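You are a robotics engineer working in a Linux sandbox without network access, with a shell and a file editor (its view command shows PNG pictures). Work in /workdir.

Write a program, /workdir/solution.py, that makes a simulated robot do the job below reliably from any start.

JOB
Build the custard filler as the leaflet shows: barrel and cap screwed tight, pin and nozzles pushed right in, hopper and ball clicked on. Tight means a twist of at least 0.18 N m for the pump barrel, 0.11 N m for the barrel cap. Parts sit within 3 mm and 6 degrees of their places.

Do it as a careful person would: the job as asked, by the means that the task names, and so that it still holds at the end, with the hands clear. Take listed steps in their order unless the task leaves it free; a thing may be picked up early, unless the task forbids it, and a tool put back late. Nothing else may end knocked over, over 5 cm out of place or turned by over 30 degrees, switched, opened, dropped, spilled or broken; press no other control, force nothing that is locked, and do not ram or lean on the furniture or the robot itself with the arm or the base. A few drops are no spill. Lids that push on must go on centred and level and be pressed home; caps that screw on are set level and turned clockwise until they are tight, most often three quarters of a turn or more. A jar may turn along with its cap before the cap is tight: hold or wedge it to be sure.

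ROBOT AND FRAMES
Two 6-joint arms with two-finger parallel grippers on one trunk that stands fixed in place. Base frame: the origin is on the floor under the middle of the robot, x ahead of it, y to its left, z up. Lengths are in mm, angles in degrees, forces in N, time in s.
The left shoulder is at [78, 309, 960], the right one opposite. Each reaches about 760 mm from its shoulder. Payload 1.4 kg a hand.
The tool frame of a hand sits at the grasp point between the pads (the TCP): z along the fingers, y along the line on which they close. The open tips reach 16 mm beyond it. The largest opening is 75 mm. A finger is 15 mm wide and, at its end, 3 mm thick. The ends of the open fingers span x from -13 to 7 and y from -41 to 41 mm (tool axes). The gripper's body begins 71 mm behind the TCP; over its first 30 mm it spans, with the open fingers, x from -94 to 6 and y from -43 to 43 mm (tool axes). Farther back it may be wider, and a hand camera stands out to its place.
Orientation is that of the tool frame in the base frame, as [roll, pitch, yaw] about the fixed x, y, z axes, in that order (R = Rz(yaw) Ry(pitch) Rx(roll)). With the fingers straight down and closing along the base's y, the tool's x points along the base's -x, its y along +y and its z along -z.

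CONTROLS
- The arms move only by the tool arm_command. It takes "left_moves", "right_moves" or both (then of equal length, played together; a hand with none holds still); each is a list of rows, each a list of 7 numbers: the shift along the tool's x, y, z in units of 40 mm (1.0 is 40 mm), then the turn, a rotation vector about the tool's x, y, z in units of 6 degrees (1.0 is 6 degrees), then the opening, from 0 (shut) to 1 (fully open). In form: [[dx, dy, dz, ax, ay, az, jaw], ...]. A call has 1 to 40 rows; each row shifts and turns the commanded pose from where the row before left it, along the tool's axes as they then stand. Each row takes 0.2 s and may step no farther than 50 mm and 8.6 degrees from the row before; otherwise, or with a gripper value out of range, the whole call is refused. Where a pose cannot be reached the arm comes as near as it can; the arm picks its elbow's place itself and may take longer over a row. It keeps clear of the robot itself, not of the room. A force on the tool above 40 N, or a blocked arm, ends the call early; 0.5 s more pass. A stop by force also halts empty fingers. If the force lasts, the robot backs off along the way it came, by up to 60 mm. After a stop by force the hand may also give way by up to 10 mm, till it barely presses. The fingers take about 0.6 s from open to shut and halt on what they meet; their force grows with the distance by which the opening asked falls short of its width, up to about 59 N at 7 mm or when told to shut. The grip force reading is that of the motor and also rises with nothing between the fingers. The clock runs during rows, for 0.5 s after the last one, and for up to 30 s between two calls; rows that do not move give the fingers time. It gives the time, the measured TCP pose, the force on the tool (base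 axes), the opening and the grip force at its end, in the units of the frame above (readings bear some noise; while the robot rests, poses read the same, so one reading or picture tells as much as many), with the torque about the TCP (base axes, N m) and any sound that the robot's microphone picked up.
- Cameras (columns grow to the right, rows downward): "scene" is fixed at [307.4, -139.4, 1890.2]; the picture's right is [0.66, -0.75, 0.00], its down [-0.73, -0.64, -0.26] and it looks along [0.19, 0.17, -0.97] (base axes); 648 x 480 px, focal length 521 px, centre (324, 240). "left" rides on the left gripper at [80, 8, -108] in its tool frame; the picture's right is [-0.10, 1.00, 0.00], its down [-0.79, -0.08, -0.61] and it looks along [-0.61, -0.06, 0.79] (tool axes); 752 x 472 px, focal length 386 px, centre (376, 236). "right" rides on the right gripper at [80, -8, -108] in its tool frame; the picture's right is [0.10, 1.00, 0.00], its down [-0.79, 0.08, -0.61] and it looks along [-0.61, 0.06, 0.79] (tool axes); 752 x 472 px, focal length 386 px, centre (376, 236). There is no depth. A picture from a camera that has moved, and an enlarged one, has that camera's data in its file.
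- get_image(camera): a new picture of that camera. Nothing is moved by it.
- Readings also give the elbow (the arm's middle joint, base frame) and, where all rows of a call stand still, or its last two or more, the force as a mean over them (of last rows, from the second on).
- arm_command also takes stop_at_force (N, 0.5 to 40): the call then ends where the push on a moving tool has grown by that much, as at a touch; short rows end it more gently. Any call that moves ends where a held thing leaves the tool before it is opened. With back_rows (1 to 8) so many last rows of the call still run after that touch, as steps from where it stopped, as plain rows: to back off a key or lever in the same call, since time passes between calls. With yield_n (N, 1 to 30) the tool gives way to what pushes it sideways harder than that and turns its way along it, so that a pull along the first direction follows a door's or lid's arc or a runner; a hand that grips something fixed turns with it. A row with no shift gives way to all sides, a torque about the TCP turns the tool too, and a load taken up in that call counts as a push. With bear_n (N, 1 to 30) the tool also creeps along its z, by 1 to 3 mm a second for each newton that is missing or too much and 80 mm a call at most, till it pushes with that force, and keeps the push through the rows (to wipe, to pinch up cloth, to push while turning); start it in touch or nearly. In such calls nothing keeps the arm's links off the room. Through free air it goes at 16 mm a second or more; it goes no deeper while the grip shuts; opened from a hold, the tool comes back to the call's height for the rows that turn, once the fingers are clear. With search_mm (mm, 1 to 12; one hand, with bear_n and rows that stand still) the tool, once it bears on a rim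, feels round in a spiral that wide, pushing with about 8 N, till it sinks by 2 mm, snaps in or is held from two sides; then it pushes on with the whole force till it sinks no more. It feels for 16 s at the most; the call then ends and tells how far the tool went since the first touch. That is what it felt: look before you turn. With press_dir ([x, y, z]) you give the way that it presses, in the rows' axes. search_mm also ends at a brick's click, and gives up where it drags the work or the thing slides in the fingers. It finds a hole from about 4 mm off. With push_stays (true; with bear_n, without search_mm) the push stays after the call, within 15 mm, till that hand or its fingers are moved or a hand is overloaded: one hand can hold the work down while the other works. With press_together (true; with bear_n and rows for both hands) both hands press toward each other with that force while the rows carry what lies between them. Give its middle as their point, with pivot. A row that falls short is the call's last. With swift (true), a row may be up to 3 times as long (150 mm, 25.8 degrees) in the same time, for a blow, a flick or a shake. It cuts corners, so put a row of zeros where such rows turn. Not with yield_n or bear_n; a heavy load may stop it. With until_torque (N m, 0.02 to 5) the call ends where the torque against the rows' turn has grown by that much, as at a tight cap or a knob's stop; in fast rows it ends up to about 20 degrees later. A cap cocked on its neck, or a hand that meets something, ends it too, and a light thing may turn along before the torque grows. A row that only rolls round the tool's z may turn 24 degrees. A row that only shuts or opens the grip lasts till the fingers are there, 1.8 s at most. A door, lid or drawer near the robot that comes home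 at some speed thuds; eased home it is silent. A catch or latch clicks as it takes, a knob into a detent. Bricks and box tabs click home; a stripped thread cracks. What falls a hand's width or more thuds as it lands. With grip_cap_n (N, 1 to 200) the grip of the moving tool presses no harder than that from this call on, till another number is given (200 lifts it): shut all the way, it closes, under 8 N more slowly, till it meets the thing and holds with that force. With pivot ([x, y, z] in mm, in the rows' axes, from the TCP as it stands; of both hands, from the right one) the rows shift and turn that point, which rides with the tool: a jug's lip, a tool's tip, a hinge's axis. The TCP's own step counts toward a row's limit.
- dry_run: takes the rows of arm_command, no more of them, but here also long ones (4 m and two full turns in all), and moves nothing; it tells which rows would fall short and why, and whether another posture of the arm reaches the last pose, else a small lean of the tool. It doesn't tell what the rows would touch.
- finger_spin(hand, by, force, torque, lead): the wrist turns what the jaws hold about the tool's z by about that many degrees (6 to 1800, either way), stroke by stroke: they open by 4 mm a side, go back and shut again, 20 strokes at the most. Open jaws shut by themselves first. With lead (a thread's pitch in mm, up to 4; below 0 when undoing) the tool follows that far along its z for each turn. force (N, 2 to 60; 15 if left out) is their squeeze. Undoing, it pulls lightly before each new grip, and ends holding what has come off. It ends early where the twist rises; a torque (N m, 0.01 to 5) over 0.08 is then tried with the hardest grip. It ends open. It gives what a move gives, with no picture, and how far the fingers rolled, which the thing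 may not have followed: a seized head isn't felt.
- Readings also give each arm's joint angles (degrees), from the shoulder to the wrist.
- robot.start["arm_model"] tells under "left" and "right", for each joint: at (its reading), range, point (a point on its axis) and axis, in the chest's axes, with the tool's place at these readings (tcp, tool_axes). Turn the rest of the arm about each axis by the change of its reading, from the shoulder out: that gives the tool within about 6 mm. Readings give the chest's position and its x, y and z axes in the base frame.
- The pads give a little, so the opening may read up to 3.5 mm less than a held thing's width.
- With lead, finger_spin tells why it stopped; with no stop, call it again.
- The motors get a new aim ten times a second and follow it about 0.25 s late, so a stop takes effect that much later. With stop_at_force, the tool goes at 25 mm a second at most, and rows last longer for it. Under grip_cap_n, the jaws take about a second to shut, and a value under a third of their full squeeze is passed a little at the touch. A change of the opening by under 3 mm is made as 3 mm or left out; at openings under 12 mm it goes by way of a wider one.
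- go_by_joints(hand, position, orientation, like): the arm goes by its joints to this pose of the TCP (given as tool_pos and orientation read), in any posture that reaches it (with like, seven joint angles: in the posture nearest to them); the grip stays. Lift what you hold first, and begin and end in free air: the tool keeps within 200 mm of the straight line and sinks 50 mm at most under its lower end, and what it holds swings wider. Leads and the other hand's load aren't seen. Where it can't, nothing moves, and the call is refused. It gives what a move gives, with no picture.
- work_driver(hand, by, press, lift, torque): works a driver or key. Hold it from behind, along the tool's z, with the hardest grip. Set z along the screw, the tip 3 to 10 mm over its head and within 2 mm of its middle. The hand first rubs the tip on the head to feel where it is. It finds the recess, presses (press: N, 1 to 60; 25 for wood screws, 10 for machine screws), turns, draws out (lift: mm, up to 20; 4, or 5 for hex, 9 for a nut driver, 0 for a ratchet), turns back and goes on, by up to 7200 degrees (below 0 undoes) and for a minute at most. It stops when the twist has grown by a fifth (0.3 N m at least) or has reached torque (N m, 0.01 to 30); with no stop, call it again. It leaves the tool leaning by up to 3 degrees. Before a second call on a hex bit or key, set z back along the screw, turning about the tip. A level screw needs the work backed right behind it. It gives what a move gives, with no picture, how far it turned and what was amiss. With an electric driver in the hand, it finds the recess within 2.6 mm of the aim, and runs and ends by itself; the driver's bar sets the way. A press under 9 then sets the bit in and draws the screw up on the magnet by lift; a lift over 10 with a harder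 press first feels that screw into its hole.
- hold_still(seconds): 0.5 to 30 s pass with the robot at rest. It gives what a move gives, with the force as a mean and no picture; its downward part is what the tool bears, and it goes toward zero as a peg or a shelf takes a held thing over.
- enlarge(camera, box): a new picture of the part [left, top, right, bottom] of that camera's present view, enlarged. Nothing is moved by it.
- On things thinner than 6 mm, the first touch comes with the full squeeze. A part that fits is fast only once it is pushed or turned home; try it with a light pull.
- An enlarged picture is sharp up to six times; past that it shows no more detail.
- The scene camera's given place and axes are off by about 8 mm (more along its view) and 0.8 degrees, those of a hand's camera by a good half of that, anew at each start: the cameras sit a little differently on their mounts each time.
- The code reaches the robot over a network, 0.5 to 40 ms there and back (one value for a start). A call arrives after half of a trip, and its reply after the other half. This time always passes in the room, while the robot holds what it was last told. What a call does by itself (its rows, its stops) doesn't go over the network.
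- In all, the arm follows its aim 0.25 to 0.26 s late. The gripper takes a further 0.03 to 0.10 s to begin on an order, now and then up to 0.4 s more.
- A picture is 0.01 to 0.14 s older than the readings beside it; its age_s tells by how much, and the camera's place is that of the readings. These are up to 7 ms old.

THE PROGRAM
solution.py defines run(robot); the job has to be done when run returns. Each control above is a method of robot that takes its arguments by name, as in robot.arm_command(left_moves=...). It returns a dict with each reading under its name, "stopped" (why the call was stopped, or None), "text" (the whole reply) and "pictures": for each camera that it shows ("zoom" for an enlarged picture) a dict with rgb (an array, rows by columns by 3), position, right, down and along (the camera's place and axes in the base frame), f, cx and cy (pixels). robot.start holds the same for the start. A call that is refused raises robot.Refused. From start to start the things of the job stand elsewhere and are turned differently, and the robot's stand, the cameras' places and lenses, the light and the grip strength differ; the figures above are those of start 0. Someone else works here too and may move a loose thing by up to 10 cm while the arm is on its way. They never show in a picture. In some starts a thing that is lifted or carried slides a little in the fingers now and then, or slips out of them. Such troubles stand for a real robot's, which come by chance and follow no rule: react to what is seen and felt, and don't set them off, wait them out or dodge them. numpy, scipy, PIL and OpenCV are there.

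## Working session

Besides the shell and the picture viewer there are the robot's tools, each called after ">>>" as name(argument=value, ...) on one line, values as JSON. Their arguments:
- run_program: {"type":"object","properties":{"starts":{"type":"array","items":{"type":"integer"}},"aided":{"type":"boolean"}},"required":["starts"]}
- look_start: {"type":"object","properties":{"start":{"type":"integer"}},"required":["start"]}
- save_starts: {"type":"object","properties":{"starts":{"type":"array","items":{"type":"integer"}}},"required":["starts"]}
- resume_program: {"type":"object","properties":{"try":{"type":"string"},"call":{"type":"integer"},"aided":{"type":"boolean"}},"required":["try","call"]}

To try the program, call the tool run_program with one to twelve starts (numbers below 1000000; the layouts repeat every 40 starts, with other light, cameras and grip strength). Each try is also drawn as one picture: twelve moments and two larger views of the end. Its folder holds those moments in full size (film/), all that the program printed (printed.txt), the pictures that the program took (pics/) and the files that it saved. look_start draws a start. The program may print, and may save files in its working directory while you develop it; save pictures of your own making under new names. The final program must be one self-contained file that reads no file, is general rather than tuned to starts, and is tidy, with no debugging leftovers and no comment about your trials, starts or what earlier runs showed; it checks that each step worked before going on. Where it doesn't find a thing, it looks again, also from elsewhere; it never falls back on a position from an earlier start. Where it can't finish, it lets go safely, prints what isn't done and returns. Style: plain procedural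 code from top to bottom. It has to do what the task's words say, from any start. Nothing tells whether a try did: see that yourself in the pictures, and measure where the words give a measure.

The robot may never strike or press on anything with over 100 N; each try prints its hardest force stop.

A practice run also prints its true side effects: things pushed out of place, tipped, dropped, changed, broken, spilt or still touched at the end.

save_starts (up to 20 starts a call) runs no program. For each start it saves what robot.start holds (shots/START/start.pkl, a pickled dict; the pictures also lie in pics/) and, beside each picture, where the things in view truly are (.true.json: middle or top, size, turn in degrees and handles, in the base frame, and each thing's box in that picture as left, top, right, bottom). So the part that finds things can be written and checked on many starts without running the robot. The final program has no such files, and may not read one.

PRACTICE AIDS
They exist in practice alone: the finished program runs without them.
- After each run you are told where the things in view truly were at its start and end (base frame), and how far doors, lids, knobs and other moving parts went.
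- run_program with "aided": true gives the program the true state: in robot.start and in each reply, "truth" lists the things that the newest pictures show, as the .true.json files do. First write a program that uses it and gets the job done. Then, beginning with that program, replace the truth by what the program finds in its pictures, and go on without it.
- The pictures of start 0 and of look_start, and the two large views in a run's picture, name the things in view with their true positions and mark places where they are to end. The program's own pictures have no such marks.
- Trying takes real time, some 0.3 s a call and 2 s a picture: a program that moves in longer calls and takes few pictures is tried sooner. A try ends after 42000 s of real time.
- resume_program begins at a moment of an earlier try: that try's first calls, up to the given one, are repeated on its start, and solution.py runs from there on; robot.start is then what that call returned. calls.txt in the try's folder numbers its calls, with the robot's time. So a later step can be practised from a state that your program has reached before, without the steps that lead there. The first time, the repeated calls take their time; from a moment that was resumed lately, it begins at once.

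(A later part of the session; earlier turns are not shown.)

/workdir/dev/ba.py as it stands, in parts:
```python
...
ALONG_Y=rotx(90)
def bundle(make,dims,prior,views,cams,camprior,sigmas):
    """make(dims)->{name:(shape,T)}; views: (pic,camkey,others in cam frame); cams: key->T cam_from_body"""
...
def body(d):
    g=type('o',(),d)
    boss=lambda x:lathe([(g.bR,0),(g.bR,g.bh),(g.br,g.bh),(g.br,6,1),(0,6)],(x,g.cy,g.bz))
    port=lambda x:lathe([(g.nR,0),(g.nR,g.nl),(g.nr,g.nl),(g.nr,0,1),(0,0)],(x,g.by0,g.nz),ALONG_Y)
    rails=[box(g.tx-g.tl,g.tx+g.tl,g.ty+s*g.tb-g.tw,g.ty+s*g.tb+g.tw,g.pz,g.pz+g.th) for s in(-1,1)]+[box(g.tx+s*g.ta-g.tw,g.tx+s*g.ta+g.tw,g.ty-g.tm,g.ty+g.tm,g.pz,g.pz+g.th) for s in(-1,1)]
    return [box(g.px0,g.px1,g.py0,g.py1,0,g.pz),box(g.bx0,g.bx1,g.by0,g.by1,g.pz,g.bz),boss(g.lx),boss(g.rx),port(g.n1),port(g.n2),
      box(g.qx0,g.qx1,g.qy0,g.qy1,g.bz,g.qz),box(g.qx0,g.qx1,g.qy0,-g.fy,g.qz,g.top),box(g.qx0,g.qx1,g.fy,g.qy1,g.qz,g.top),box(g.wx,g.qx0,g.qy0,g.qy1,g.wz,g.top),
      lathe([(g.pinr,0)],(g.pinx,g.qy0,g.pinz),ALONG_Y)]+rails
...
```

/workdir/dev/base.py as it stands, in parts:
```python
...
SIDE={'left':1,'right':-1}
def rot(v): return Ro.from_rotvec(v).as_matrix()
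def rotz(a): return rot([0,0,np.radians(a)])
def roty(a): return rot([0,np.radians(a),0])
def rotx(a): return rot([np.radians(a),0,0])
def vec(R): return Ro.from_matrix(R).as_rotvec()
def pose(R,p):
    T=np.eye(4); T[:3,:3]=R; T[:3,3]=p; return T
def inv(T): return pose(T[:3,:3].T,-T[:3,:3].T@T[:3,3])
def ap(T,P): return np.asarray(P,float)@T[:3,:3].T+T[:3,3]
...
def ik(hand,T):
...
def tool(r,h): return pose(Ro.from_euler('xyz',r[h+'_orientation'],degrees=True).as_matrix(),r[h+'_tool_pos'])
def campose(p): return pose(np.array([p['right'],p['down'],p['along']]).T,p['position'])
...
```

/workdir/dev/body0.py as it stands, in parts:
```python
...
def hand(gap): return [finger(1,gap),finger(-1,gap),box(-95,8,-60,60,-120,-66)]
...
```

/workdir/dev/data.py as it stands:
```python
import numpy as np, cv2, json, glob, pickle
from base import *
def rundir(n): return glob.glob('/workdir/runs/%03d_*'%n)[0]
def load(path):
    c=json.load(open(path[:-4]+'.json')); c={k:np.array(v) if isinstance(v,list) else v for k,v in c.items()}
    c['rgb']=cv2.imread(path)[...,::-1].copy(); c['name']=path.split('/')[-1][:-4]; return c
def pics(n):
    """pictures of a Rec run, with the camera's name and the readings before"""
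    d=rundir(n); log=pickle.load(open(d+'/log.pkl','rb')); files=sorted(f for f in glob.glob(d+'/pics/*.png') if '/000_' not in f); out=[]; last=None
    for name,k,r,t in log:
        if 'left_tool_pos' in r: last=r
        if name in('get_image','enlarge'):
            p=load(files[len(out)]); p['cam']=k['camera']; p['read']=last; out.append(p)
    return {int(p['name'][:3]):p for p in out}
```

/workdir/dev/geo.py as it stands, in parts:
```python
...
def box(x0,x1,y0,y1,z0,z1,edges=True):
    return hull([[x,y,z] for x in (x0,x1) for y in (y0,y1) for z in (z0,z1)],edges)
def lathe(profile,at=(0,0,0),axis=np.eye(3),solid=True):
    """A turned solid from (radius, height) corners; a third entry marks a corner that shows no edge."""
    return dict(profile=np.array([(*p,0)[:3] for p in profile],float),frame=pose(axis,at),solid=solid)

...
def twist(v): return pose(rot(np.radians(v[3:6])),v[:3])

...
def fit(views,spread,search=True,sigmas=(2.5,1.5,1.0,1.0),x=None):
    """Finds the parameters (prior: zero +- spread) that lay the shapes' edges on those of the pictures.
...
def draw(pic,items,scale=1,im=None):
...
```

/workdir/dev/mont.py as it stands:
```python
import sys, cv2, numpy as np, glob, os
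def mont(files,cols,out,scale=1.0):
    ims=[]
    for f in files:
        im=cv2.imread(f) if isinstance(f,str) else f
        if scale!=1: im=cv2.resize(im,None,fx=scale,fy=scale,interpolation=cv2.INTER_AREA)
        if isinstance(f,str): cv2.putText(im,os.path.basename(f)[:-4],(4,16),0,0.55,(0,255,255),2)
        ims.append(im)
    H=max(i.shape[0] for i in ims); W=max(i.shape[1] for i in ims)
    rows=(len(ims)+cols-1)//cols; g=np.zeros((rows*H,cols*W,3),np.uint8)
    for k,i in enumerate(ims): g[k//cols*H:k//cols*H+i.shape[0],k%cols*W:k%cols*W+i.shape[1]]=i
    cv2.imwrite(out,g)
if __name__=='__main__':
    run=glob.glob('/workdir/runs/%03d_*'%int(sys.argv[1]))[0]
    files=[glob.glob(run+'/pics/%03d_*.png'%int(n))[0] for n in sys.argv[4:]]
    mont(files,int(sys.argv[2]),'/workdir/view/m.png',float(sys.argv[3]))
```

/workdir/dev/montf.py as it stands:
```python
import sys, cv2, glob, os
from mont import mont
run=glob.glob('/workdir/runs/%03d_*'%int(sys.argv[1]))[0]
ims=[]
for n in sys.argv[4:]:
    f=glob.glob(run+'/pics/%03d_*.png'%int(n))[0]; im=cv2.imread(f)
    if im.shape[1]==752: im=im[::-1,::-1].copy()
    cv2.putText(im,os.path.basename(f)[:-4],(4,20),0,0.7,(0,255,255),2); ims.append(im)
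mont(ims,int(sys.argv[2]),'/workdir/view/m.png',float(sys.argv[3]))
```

View /workdir/view/m.png

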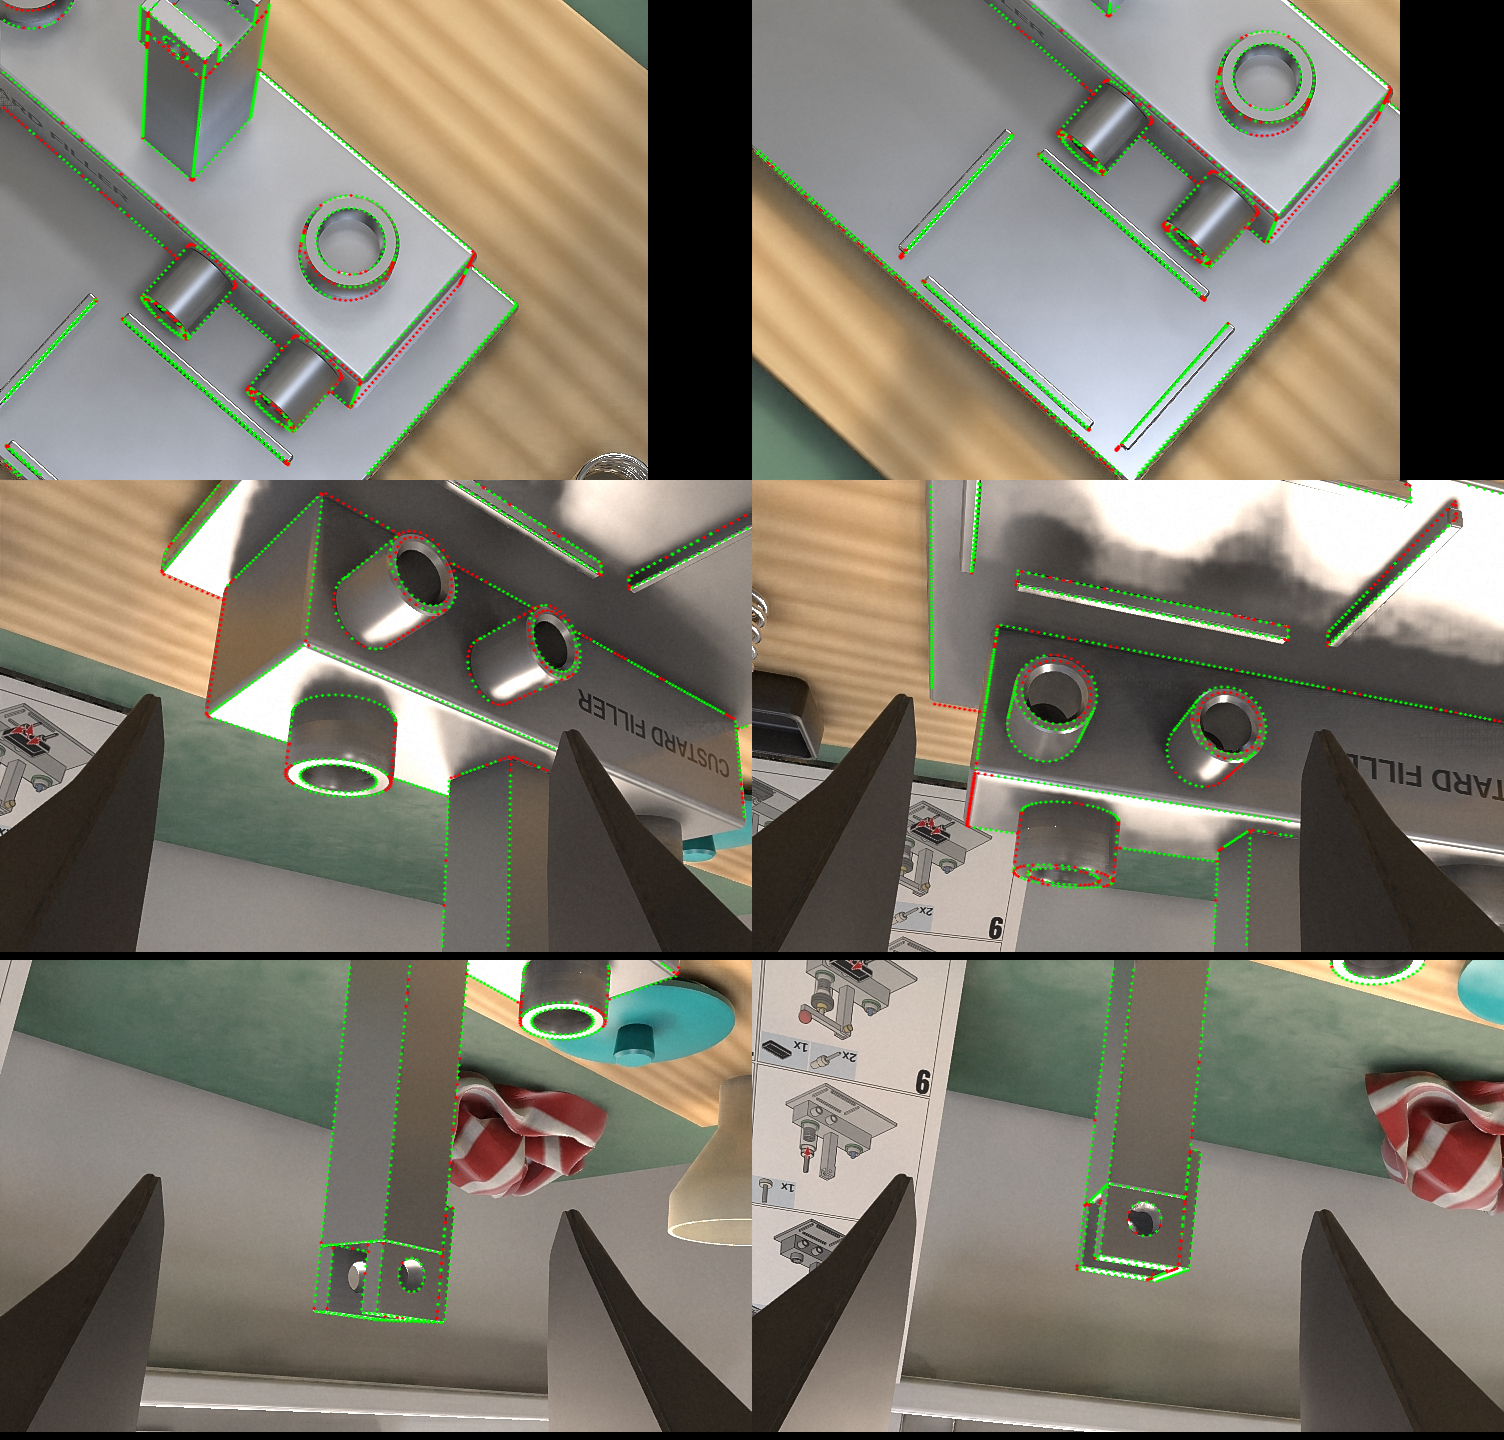

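```bash
cd /workdir/dev; cat > ba2.py <<'EOF'
from ba import *
import ba
D=dict(px0=-119.5,px1=124.5,py0=-129.5,py1=39.5,pz=9.5,bx0=-109.5,bx1=104.3,by0=-31.4,by1=31.4,bz=59.4,lx=-80,rx=70,bR=17,bR2=16,br=12,bh=20.6,cy=0,
 qx0=-12,qx1=12,qy0=-16,qy1=16,qz=185,top=206,fy=8.8,pinz=193.3,pinr=5,pinx=0,n1=35,n2=85,nz=42,nR=11.5,nr=8.7,nl=25,wx=-15,wz=170,
 tx=60,ty=-93,ta=53.5,tb=31.5,tl=40,tm=29,tw=1.3,th=4.5,
 boardx0=-440,boardx1=445,boardy0=-185,boardy1=120,boardz=12,
 ringR=24,ringr=18,ringz0=7,ringz1=15, coneR=10,coneh=7,coner=6,coneH=25, barR=22,barr=18.5,barH=75, pisR=17,pish=12,pisr=5.5,pisH=73,
 capR=27.5,capr=6.5,capH=18, colR=13,colr=7,colH=14, hanL=69.5,hanw=8,hanz0=8,hanz1=24,hanpx=60,hanpr=4,hanH=40,hanhx=-60.5,hanhr=5,hanhz=16,
 pinR=9,pinh=16,pins=4.5,pinL=58,pint=6,pintr=2,pinZ=20, nozR=7.8,nozl=22,nozH=10,nozh=40,nozc=44,nozcr=6,nozr=3,nozL=84,nozZ=20,
 ballR=17,ballz=15, trayx=50,trayy=28,trayH=18,trayw=2.5, hopR=22,hoph=30,hopS=52,hops=90,hopH=110,hopr=49.5, lidR=54,lidz0=6,lidz1=9,lidk0=9,lidk1=11,lidkz=14,lidkh=28,lidH=30,lidkt=9,
 sprR=16,sprH=30)
XY=dict(cone1=(-247.5,-85),cone2=(-187.5,-85),ring1=(-407.5,-85),ring2=(-322.5,-85),spring=(192.5,50),piston=(-217.5,5),collar=(262.5,50),handle=(373,135),pin=(347.5,-47),tray=(222.5,135),noz1=(202.5,-50),noz2=(272.5,-50),lid=(-237.5,115),barrel=(-397.5,5),cap=(-307.5,5),hopper=(-387.5,115),ball=(332.5,50))
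for k,v in XY.items(): D[k+'_x']=v[0]+2.5; D[k+'_y']=v[1]-45
def make(d):
    g=type('o',(),d); at=lambda k,z=0:pose(np.eye(3),[d[k+'_x'],d[k+'_y'],z])
    b=ba.body(d); b[2:4]=[lathe([(g.bR,0),(g.bR,g.bh-3,1),(g.bR2,g.bh),(g.br,g.bh),(g.br,6,1),(0,6)],(x,g.cy,g.bz)) for x in (g.lx,g.rx)]
    o={'body':(b,np.eye(4)),'board':([box(g.boardx0,g.boardx1,g.boardy0,g.boardy1,-g.boardz,0)],np.eye(4))}
    tube=lambda R,r,z0,z1,solid=True:[lathe([(r,z0),(R,z0),(R,z1),(r,z1),(r,z0,1)],solid=solid)]
    for k in('ring1','ring2'): o[k]=(tube(g.ringR,g.ringr,g.ringz0,g.ringz1),at(k))
    for k in('cone1','cone2'): o[k]=([lathe([(0,0),(g.coneR,0),(g.coneR,g.coneh),(g.coner,g.coneh),(g.coner,g.coneH),(0,g.coneH)])],at(k))
    o['barrel']=(tube(g.barR,g.barr,0,g.barH),at('barrel'))
    o['spring']=([lathe([(0,0),(g.sprR,0),(g.sprR,g.sprH),(0,g.sprH)])],at('spring'))
    o['piston']=([lathe([(0,0),(g.pisR,0),(g.pisR,g.pish),(g.pisr,g.pish),(g.pisr,g.pisH),(0,g.pisH)])],at('piston'))
    o['cap']=(tube(g.capR,g.capr,0,g.capH),at('cap')); o['collar']=(tube(g.colR,g.colr,0,g.colH),at('collar'))
    o['handle']=([box(-g.hanL,g.hanL,-g.hanw,g.hanw,g.hanz0,g.hanz1),lathe([(g.hanpr,g.hanz1),(g.hanpr,g.hanH),(0,g.hanH)],(g.hanpx,0,0)),lathe([(g.hanhr,0)],(g.hanhx,-g.hanw,g.hanhz),ALONG_Y)],at('handle'))
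    o['pin']=([lathe([(0,0),(g.pintr,0),(g.pins,g.pint,1),(g.pins,g.pinL-g.pinh),(g.pinR,g.pinL-g.pinh),(g.pinR,g.pinL),(0,g.pinL)],(0,29,g.pinZ),ALONG_Y)],at('pin'))
    for k in('noz1','noz2'): o[k]=([lathe([(0,0),(g.nozR,0),(g.nozR,g.nozl),(g.nozH,g.nozl),(g.nozH,g.nozh),(g.nozcr,g.nozc),(g.nozr,g.nozc),(g.nozr,g.nozL-5,1),(1.5,g.nozL),(0,g.nozL)],(0,42,g.nozZ),ALONG_Y)],at(k))
    a=np.radians(np.arange(-60,91,15)); o['ball']=([lathe([(g.ballR*np.cos(t)+1e-6,g.ballz+g.ballR*np.sin(t),1) for t in a])],at('ball'))
    o['tray']=([box(-g.trayx,g.trayx,-g.trayy,g.trayy,0,g.trayH)],at('tray'))
    o['hopper']=([lathe([(0,0),(g.hopR,0),(g.hopR,g.hoph,1),(g.hopS,g.hops,1),(g.hopS,g.hopH),(g.hopr,g.hopH),(0,g.hopH)])],at('hopper'))
    o['lid']=([lathe([(0,g.lidz0),(g.lidR,g.lidz0),(g.lidR,g.lidz1),(g.lidk0,g.lidkz),(g.lidk1,g.lidkh),(g.lidkt,g.lidH),(0,g.lidH)])],at('lid'))
    return o
def moved(shape,T):
    out=[]
    for s in shape:
        if 'planes' in s:
            n=s['planes'][:,:3]@T[:3,:3].T; out.append(dict(points=ap(T,s['points']),planes=np.c_[n,s['planes'][:,3]-n@T[:3,3]],lines=ap(T,s['lines'])))
        else: out.append({**s,'frame':T@s['frame']})
    return out
def allshape(o): return sum((moved(*v) for v in o.values()),[])
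if __name__=='__main__':
    P=pics(4); d1,cams=pickle.load(open('body1.pkl','rb')); views=[]; S=allshape(make(D))
    B=pose(rotz(-91.4),[510,40,752])@pose(np.eye(3),[-2.5,45,0])
    for i in range(2,18): views.append((P[i],'scene',[]))
    ims=[]
    for i in sorted(P):
        p=P[i]
        if 20<i<107 and 'zoom' not in p['name']:
            C=campose(p); oth=[(hand(75),inv(C)@tool(p['read'],p['cam']),0)]
            if i not in cams:
                ref=27 if p['cam']=='right' else 78; base=cams[ref]@inv(B)@campose(P[ref])@inv(C)@B
                M=pose(np.eye(3),[0,0,200]); at=lambda x:M@twist(x)@inv(M)@base
                x,q,_=fit([(p,S,at,lambda x:oth)],[6,6,6,1,1,1]); cams[i]=at(x); print(i,x,round(q,2))
                ims.append(draw(p,[(S,cams[i],oth)])[::-1,::-1])
            views+=[(p,i,oth),(P[i+1],i,oth)]
    pickle.dump(cams,open('cams2.pkl','wb'))
    mont(ims[:15],3,'/workdir/view/m.png',0.8)
EOF
time python3 ba2.py
```

```text
45 [-4.46 -2.48 -0.34  0.51  0.31  0.06] 0.54
49 [-1.58 -4.57 -2.2   0.57  0.51 -0.39] 0.59
52 [ 5.08 -6.95 -4.11  1.66  1.54  1.57] 0.56
55 [-2.77 -1.77 -0.78 -0.74  0.64  0.06] 0.57
59 [-2.28 -2.11  2.71 -1.46 -1.46 -0.44] 0.56
62 [-2.6  -2.24  4.41 -0.18  1.04 -0.26] 0.5
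65 [-11.93  -6.03  -2.     0.58  -0.41  -1.83] 0.53
86 [-0.34 -2.93 -3.7   0.76  0.18  0.03] 0.56
89 [ 3.03 -5.31 -4.7   0.47 -0.3   0.17] 0.55
92 [-1.51 -1.95 -3.25  0.45 -0.21  0.  ] 0.57
96 [ 1.47 -2.94 -6.3  -0.71  0.09  0.46] 0.55
99 [-0.94 -2.05 -4.78  0.31 -0.5  -0.18] 0.58
102 [ 3.39 -3.84 -5.65  0.85  0.03  0.19] 0.61
105 [ 0.03 -3.25 -4.48  0.86 -0.06  0.18] 0.62
real	0m6.285s
user	0m5.383s
sys	0m0.936s
```

View /workdir/view/m.png

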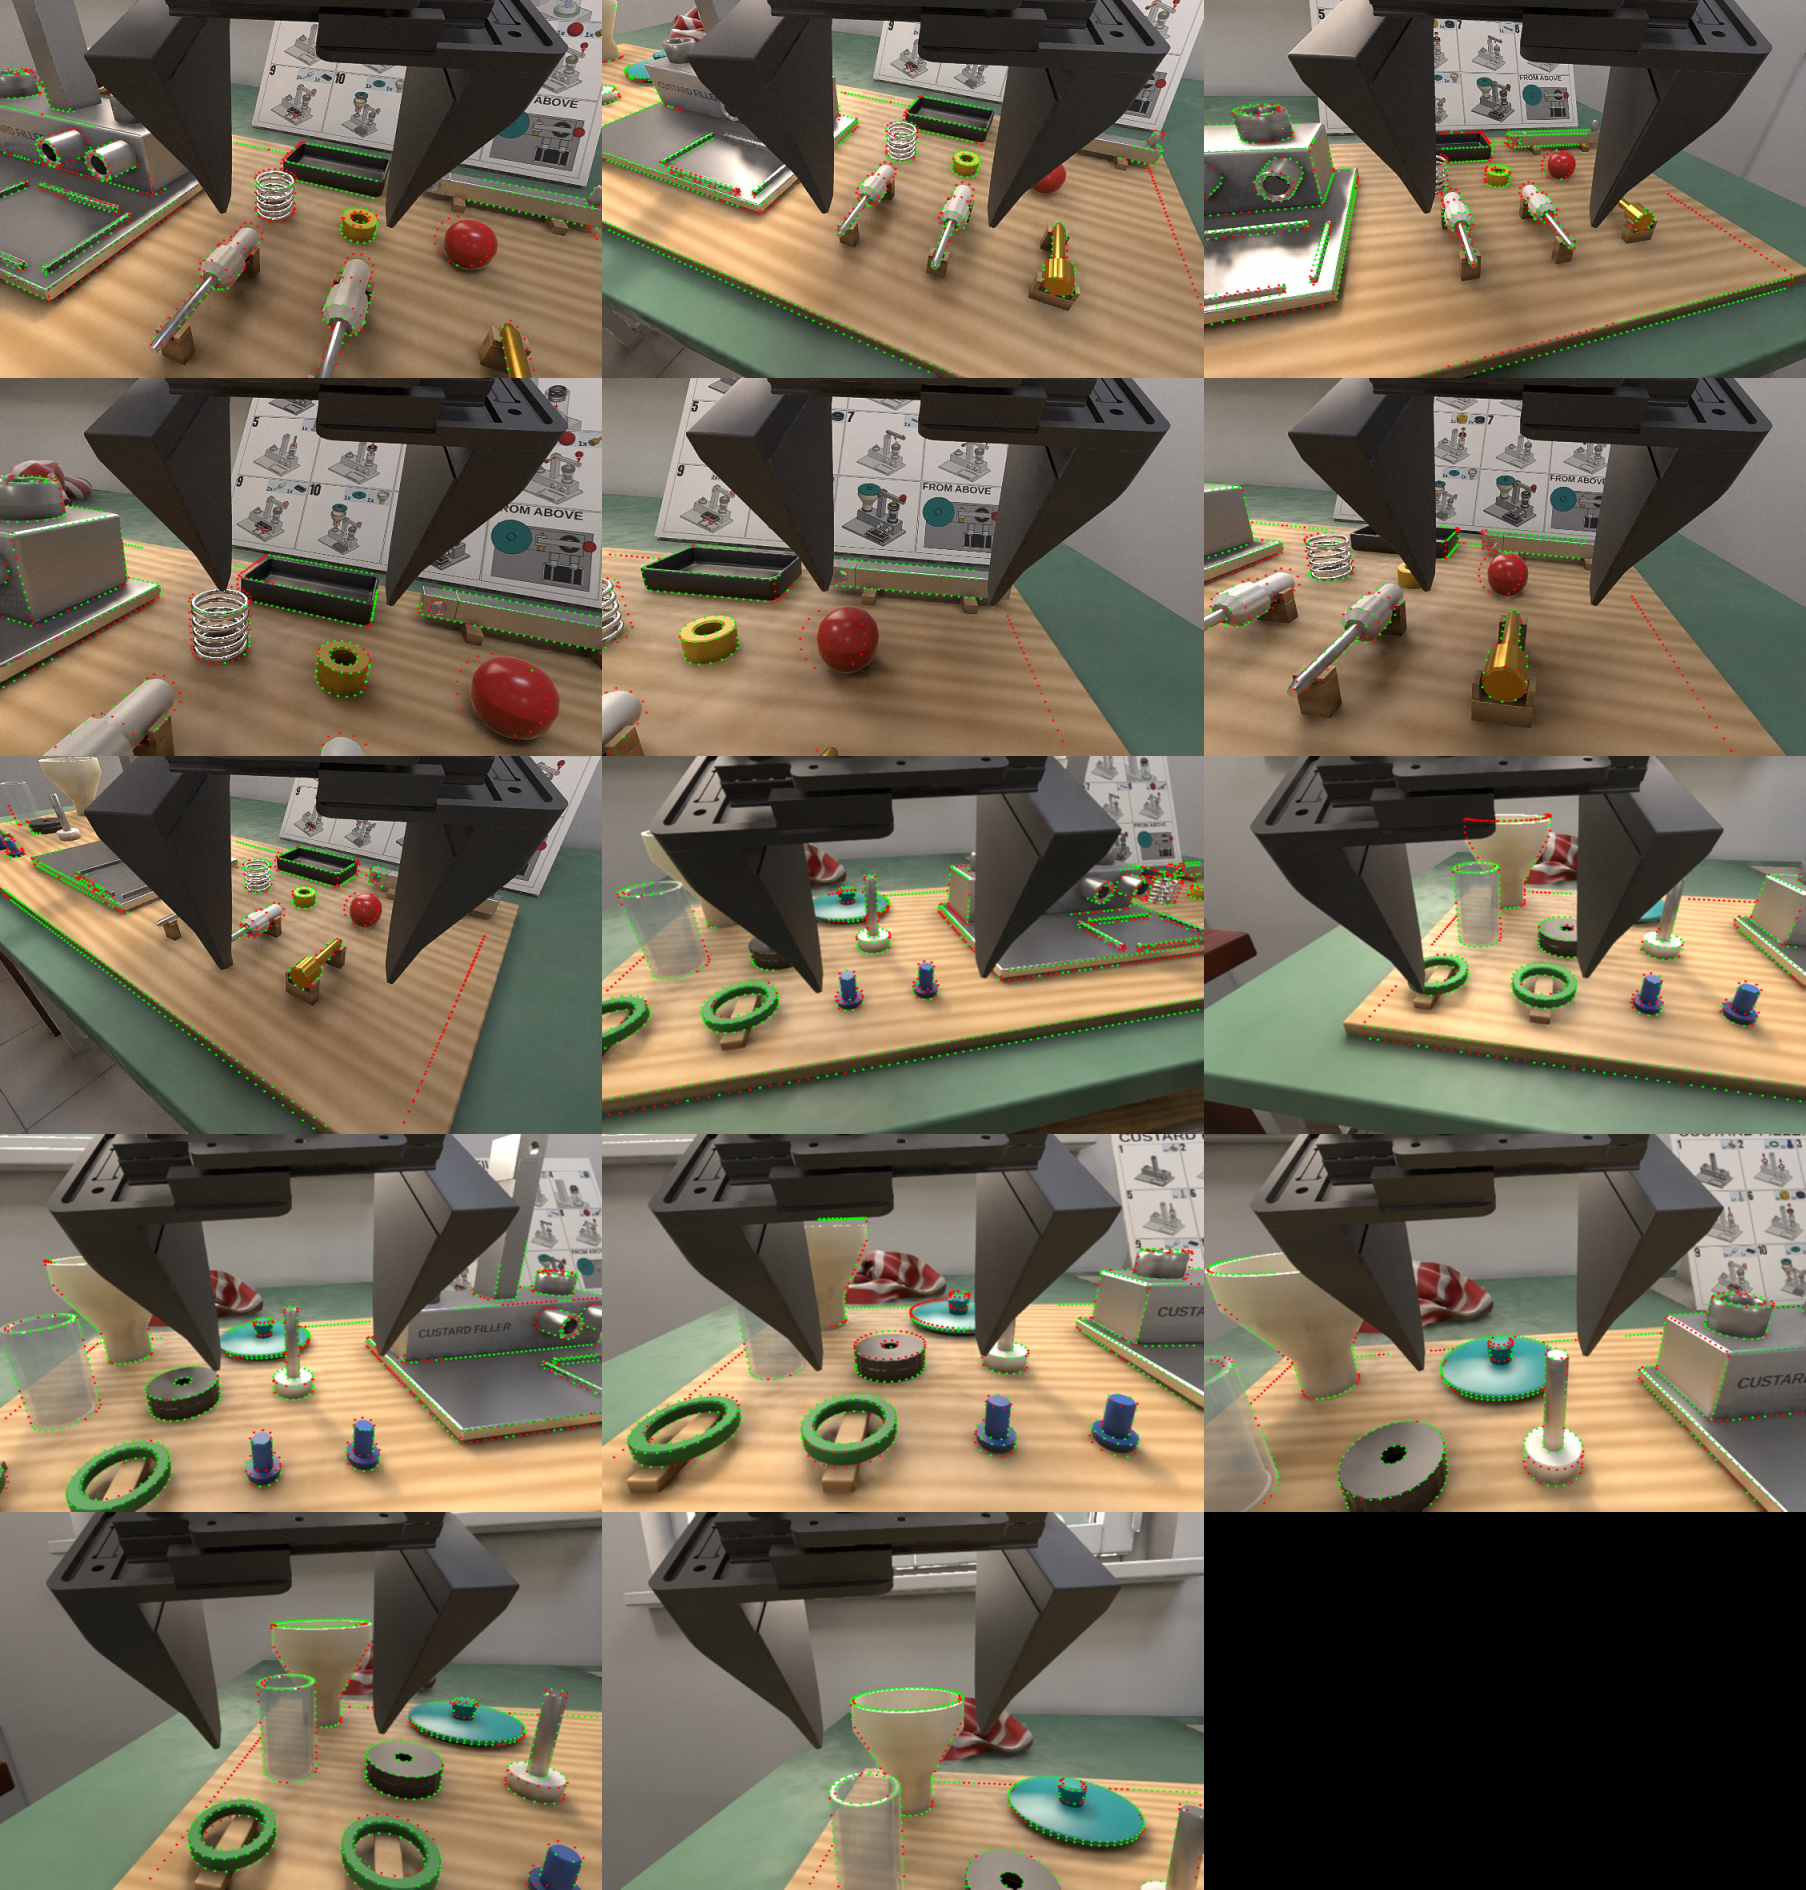

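```bash
cd /workdir/dev; cat > ba3.py <<'EOF'
from ba2 import *
P=pics(4); cams=pickle.load(open('cams2.pkl','rb')); views=[]
for i in range(2,18): views.append((P[i],'scene',[]))
for i in cams:
    if i!='scene':
        p=P[i]; oth=[(hand(75),inv(campose(p))@tool(p['read'],p['cam']),0)]; views+=[(p,i,oth),(P[i+1],i,oth)]
d=dict(D); d['ball_x']=342.5; d['boardx0']=-453; d['boardx1']=458; d['boardy1']=122
fixed={k:0 for k in('lx','rx','cy','pinx','tw','top')}
d,cams=bundle(make,d,{'*':3,**fixed},views,cams,[5,5,5,1,1,1],[4,4,3,3,2,2,1.5,1.5,1,1,1])
pickle.dump((d,cams),open('all3.pkl','wb'))
S=allshape(make(d))
mont([draw(p,[(S,cams[k],o)])[::-1,::-1] for p,k,o in views if int(p['name'][:3]) in (6,7,15,16,46,60,66,93,100)],3,'/workdir/view/m.png',0.85)
EOF
time python3 ba3.py | sed 's/([0-9.]*)//g'
```

```text
4 0.774; 4 0.798; 3 0.783; 3 0.786; 2 0.758; 2 0.761; 1.5 0.737; 1.5 0.738; 1 0.697; 1 0.698; 1 0.699; 
px0=-119.11, px1=123.59, py0=-128.48, py1=38.76, pz=11.06, bx0=-109.59, bx1=103.39, by0=-30.78, by1=30.72, bz=60.86, bR=16.83, bR2=15.59, br=11.82, bh=20.47, qx0=-11.71, qx1=11.84, qy0=-15.85, qy1=15.57, qz=184.82, fy=8.68, pinz=193.31, pinr=5.01, n1=35.00, n2=85.07, nz=42.81, nR=11.21, nr=8.94, nl=25.18, wx=-15.03, wz=169.85, tx=60.03, ty=-92.09, ta=53.56, tb=31.63, tl=39.90, tm=29.37, th=4.34, boardx0=-454.32, boardx1=461.04, boardy0=-184.81, boardy1=124.98, boardz=11.50, ringR=23.70, ringr=18.30, ringz0=6.78, ringz1=14.32, coneR=9.78, coneh=4.97, coner=5.60, coneH=24.08, barR=21.72, barr=18.90, barH=74.68, pisR=16.43, pish=13.12, pisr=5.86, pisH=71.94, capR=27.51, capr=6.62, capH=17.33, colR=12.87, colr=6.61, colH=12.63, hanL=69.40, hanw=7.72, hanz0=7.13, hanz1=22.65, hanpx=59.81, hanpr=3.91, hanH=37.11, hanhx=-58.53, hanhr=5.02, hanhz=14.80, pinR=8.72, pinh=16.59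, pins=4.00, pinL=58.51, pint=4.74, pintr=1.83, pinZ=19.09, nozR=6.94, nozl=22.88, nozH=9.90, nozh=36.85, nozc=40.64, nozcr=5.73, nozr=0.67, nozL=83.01, nozZ=18.87, ballR=16.21, ballz=13.88, trayx=49.12, trayy=26.73, trayH=16.42, trayw=2.50, hopR=21.85, hoph=31.31, hopS=52.10, hops=81.67, hopH=107.73, hopr=52.11, lidR=54.00, lidz0=9.76, lidz1=9.76, lidk0=9.86, lidk1=11.67, lidkz=10.89, lidkh=26.94, lidH=29.42, lidkt=10.10, sprR=14.27, sprH=28.16, cone1_x=-245.35, cone1_y=-130.17, cone2_x=-185.43, cone2_y=-130.11, ring1_x=-405.36, ring1_y=-130.24, ring2_x=-320.25, ring2_y=-130.31, spring_x=195.12, spring_y=6.22, piston_x=-215.40, piston_y=-40.08, collar_x=265.35, collar_y=5.07, handle_x=375.86, handle_y=90.49, pin_x=350.71, pin_y=-91.86, tray_x=225.47, tray_y=90.08, noz1_x=205.38, noz1_y=-96.11, noz2_x=275.59, noz2_y=-96.00, lid_x=-235.47, lid_y=70.05, barrel_x=-395.44, barrel_y=-40.24, cap_x=-305.40, cap_y=-40.28, hopper_x=-385.56, hopper_y=69.75, ball_x=340.65, ball_y=5.55
real	2m55.830s
user	4m44.794s
sys	0m0.841s
```

View /workdir/view/m.png

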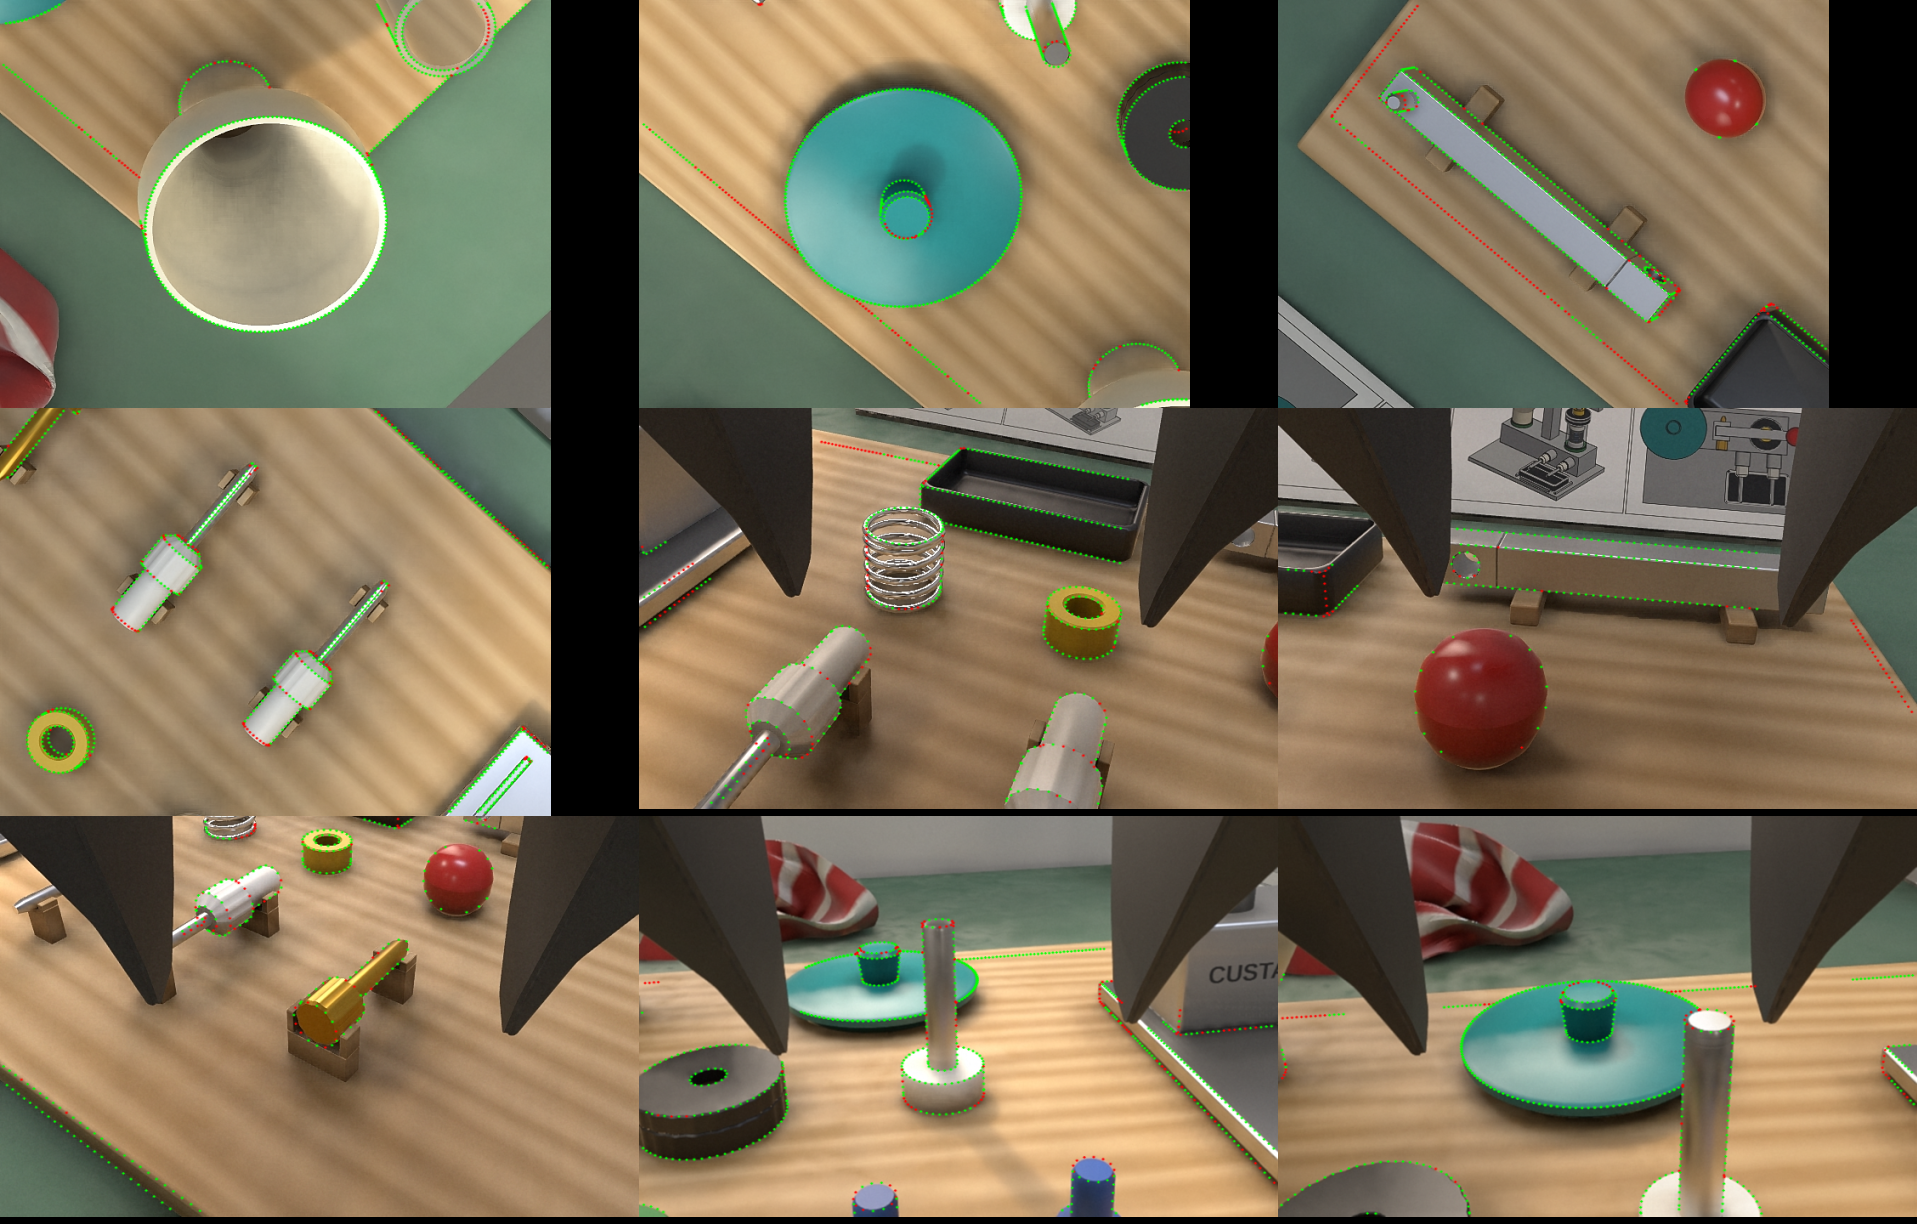

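```bash
cd /workdir/dev; cat >> base.py <<'EOF'
def chain(hand,q):
    """frames after each joint, and the tool"""
    s=SIDE[hand]; F=[]; T=pose(rotz(-s*q[0]),[60,300*s,960]); F.append(T)
    T=T@pose(roty(q[1]),[20,0,0]); F.append(T)
    T=T@pose(roty(q[2]-90),[0,0,264]); F.append(T)
    T=T@pose(roty(q[3]),[245,0,60]); F.append(T)
    T=T@pose(rotz(s*(q[4]-90)),[74,0,0]); F.append(T)
    T=T@pose(rotx(-s*q[5]),[0,0,0]); F.append(T)
    return F,T@pose(roty(90),[166.3,0,-44])
EOF
cat > kerr.py <<'EOF'
from data import *
from scipy.optimize import least_squares
np.set_printoptions(precision=2,suppress=True,linewidth=200)
P=pics(4); d,cams=pickle.load(open('all3.pkl','rb'))
def twist(v): return pose(rot(np.radians(v[3:6])),v[:3])
B0=pose(rotz(-91.4),[510,40,752.8])@pose(np.eye(3),[-2.5,45,0])
AX=lambda s:[np.array(a) for a in([0,0,-s],[0,1,0],[0,1,0],[0,1,0],[0,0,s],[-s,0,0])]
def grav(h,q):
    F,T=chain(h,q); pts=[(1,ap(F[1],[0,0,132]),1.2),(2,ap(F[2],[130,0,55]),1.0),(3,ap(F[3],[60,0,20]),0.45),(4,ap(F[4],[20,0,0]),0.4),(5,ap(F[5],[80,0,0]),0.6)]
    return np.array([sum(np.cross(p-F[j][:3,3],[0,0,-9.81*m])@(F[j][:3,:3]@AX(SIDE[h])[j]) for k,p,m in pts if k>=j)/1000 for j in range(6)])
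for h in SIDE:
    V=[]
    for i in cams:
        if i!='scene' and P[i]['cam']==h:
            p=P[i]; T=tool(p['read'],h); q=ik(h,T); V.append((i,q,inv(T)@campose(p),inv(cams[i]),grav(h,q)))
            assert np.abs(chain(h,q)[1]-T).max()<1e-3
    print(h,'mount scatter',np.std([v[2][:3,3] for v in V],0))
    M=V[0][2]
    for use in (0,1):
        def res(x):
            r=[]
            for i,q,_,C,g in V:
                Cp=chain(h,q+x[:6]+use*x[6:12]*g)[1]@M@twist(x[12:18]); E=inv(Cp)@B0@twist(x[18:24])@C
                E=pose(np.eye(3),[0,0,-150])@E@pose(np.eye(3),[0,0,150])
                r+=[*E[:3,3],*np.degrees(vec(E[:3,:3]))*4]
            return np.r_[r,x[:6]/2,x[6:12]/0.5,x[12:15]/3,x[15:18]/.4,x[18:21]/.5,x[21:24]/.1]
        s=least_squares(res,np.zeros(24)); x=s.x; r=s.fun[:-24].reshape(-1,6)/[1,1,1,4,4,4]
        print('off',x[:6],'comp',x[6:12],'mount',x[12:18],'body',x[18:]); print('rms',r.std(0))
    for v,e in zip(V,r): print(v[0],v[1].round(),v[4].round(1),e)
EOF
python3 kerr.py
```

```text
left mount scatter [0.18 0.28 0.26]
off [-0.62  0.1  -0.6   1.02 -2.15 -0.37] comp [ 0. -0. -0.  0.  0. -0.] mount [-0.07  2.45 -1.23 -0.14  0.22  0.19] body [ 0.87 -0.53  0.14 -0.15 -0.04  0.39]
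rms [1.22 0.98 1.13 0.15 0.17 0.22]
off [-0.55  0.   -2.02  0.58 -1.79 -0.4 ] comp [-0.   -0.02  0.32  0.28  0.06 -0.  ] mount [-0.02  2.55 -0.63 -0.05 -0.03  0.  ] body [ 0.71 -0.46  0.   -0.1   0.02  0.33]
rms [1.27 0.61 1.07 0.09 0.17 0.23]
71 [ 29.   2. 106.  48.  90.  -0.] [0.  6.  5.7 0.7 0.  0. ] [ 0.68 -0.58 -0.55  0.12  0.33  0.26]
75 [ 29.  -4. 141.  -2.  90.  -0.] [ 0.   4.9  5.4  1.2  0.  -0. ] [ 0.77 -0.45 -2.16  0.03  0.2   0.26]
78 [ 20.  19. 111.  15.  90.  -0.] [ 0.   8.   5.5  1.   0.  -0. ] [-1.24 -0.39 -0.74  0.06 -0.08  0.3 ]
81 [ 36.  16.  97.  27. 110.  21.] [ 0.   8.1  6.   1.  -0.1  0. ] [-0.47 -0.34  0.02  0.02 -0.1   0.17]
86 [  7.   2. 139.  13.  89.  -1.] [0.  5.1 4.8 0.7 0.  0. ] [ 0.66  0.07 -0.32  0.01 -0.19  0.06]
89 [-16.   5. 137.  13.  90.  -0.] [ 0.   5.4  4.7  0.7 -0.   0. ] [-1.48  0.64  0.99 -0.19 -0.2  -0.18]
92 [  5.   7. 135.   4.  90.   1.] [0.  6.  5.  0.9 0.  0. ] [ 1.97 -0.36 -0.76  0.03  0.14  0.02]
96 [ -6.  15. 134.  -3.  90.  -0.] [ 0.   6.6  4.6  0.9  0.  -0. ] [-1.16 -0.13 -0.26  0.1  -0.1  -0.09]
99 [  2.  27. 105.  17.  90.   0.] [ 0.   8.9  5.3  0.9 -0.  -0. ] [ 1.43 -0.25  0.66 -0.02  0.1  -0.07]
102 [-17.  13. 128.   5.  90.   0.] [ 0.   6.8  5.   0.9 -0.   0. ] [-2.06  0.53  1.15 -0.   -0.21 -0.31]
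105 [-14.  15. 116.   9.  90.   0.] [0.  7.6 5.6 1.1 0.  0. ] [ 0.89  1.56  1.89 -0.13  0.09 -0.41]
right mount scatter [0.28 0.22 0.22]
off [-0.45  0.5   0.1   2.23  0.43 -1.12] comp [ 0. -0. -0. -0.  0. -0.] mount [ 3.8   0.14  1.91 -0.19  0.09 -0.18] body [ 1.07 -1.37  0.06  0.01 -0.01  0.02]
rms [1.7  1.04 0.81 0.16 0.18 0.23]
off [-0.41  0.55 -0.33  1.94  0.47 -1.15] comp [ 0.   -0.02  0.08  0.52 -0.18  0.  ] mount [ 3.54 -0.87  2.64 -0.2   0.1  -0.15] body [ 1.12 -1.23 -0.09  0.06 -0.02  0.08]
rms [1.71 0.71 0.84 0.09 0.17 0.23]
21 [36. 10. 96. 48. 90. -0.] [ 0.   7.1  5.7  0.7  0.  -0. ] [-2.26 -0.02 -0.39 -0.05 -0.31 -0.14]
24 [ 36.   6. 133.  -3.  90.   0.] [ 0.   6.1  5.4  1.1 -0.  -0. ] [-1.43 -1.4   0.9  -0.08  0.01 -0.26]
27 [ 29.  25. 102.  17.  90.  -0.] [ 0.   9.   5.6  1.   0.  -0. ] [-0.16  0.38  1.24 -0.06  0.09 -0.26]
31 [ 41.  28. 104.  16. 108.  29.] [ 0.   9.1  5.3  0.9 -0.1  0. ] [-1.26 -0.37  0.79 -0.15 -0.1  -0.09]
34 [32. 32. 87. 41. 90.  0.] [ 0.   9.7  5.5  0.6 -0.   0. ] [-0.65  0.61 -0.25  0.06 -0.1  -0.19]
37 [34. 18. 99. 14. 90.  0.] [ 0.   8.5  6.1  1.2 -0.   0. ] [-3.08 -1.16  0.66  0.04 -0.25 -0.27]
41 [ 45.  26.  80.  34. 114.  26.] [ 0.   9.5  6.   1.  -0.2  0. ] [-0.5  -0.51  0.75 -0.02 -0.04 -0.18]
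45 [ 13.  28. 105.  22.  90.  -1.] [0.  8.9 5.2 0.7 0.  0. ] [ 1.76  1.14 -0.45  0.04  0.36 -0.09]
49 [ 14.  18. 113.  34.  90.  -0.] [ 0.   7.4  5.   0.5  0.  -0. ] [-0.84  0.3  -0.55 -0.16  0.02  0.25]
52 [ 27.  16. 118.  29. 109.  49.] [ 0.   7.1  4.9  0.5 -0.2 -0. ] [ 1.32 -0.16 -1.62 -0.    0.1   0.35]
55 [12. 37. 98. 10. 91.  0.] [ 0.  10.1  5.3  1.  -0.   0. ] [1.72 0.99 0.07 0.04 0.27 0.01]
59 [ -3.  36. 100.  10.  90.  -0.] [ 0.   9.9  5.3  0.9 -0.  -0. ] [ 3.18 -0.26 -1.29  0.19  0.1   0.39]
62 [ -1.  21. 124.   1.  90.  -0.] [0.  7.6 4.8 0.9 0.  0. ] [ 1.09 -0.25 -0.38  0.01 -0.13  0.26]
65 [ -9.  15. 120.  30.  78. -36.] [0.  6.9 4.8 0.5 0.1 0. ] [ 1.5   0.61  0.81  0.04 -0.05  0.16]
```

```bash
cd /workdir; python3 dev/montf.py 4 2 1 110 112 114 116 120 121
```

```text
(no output)
```

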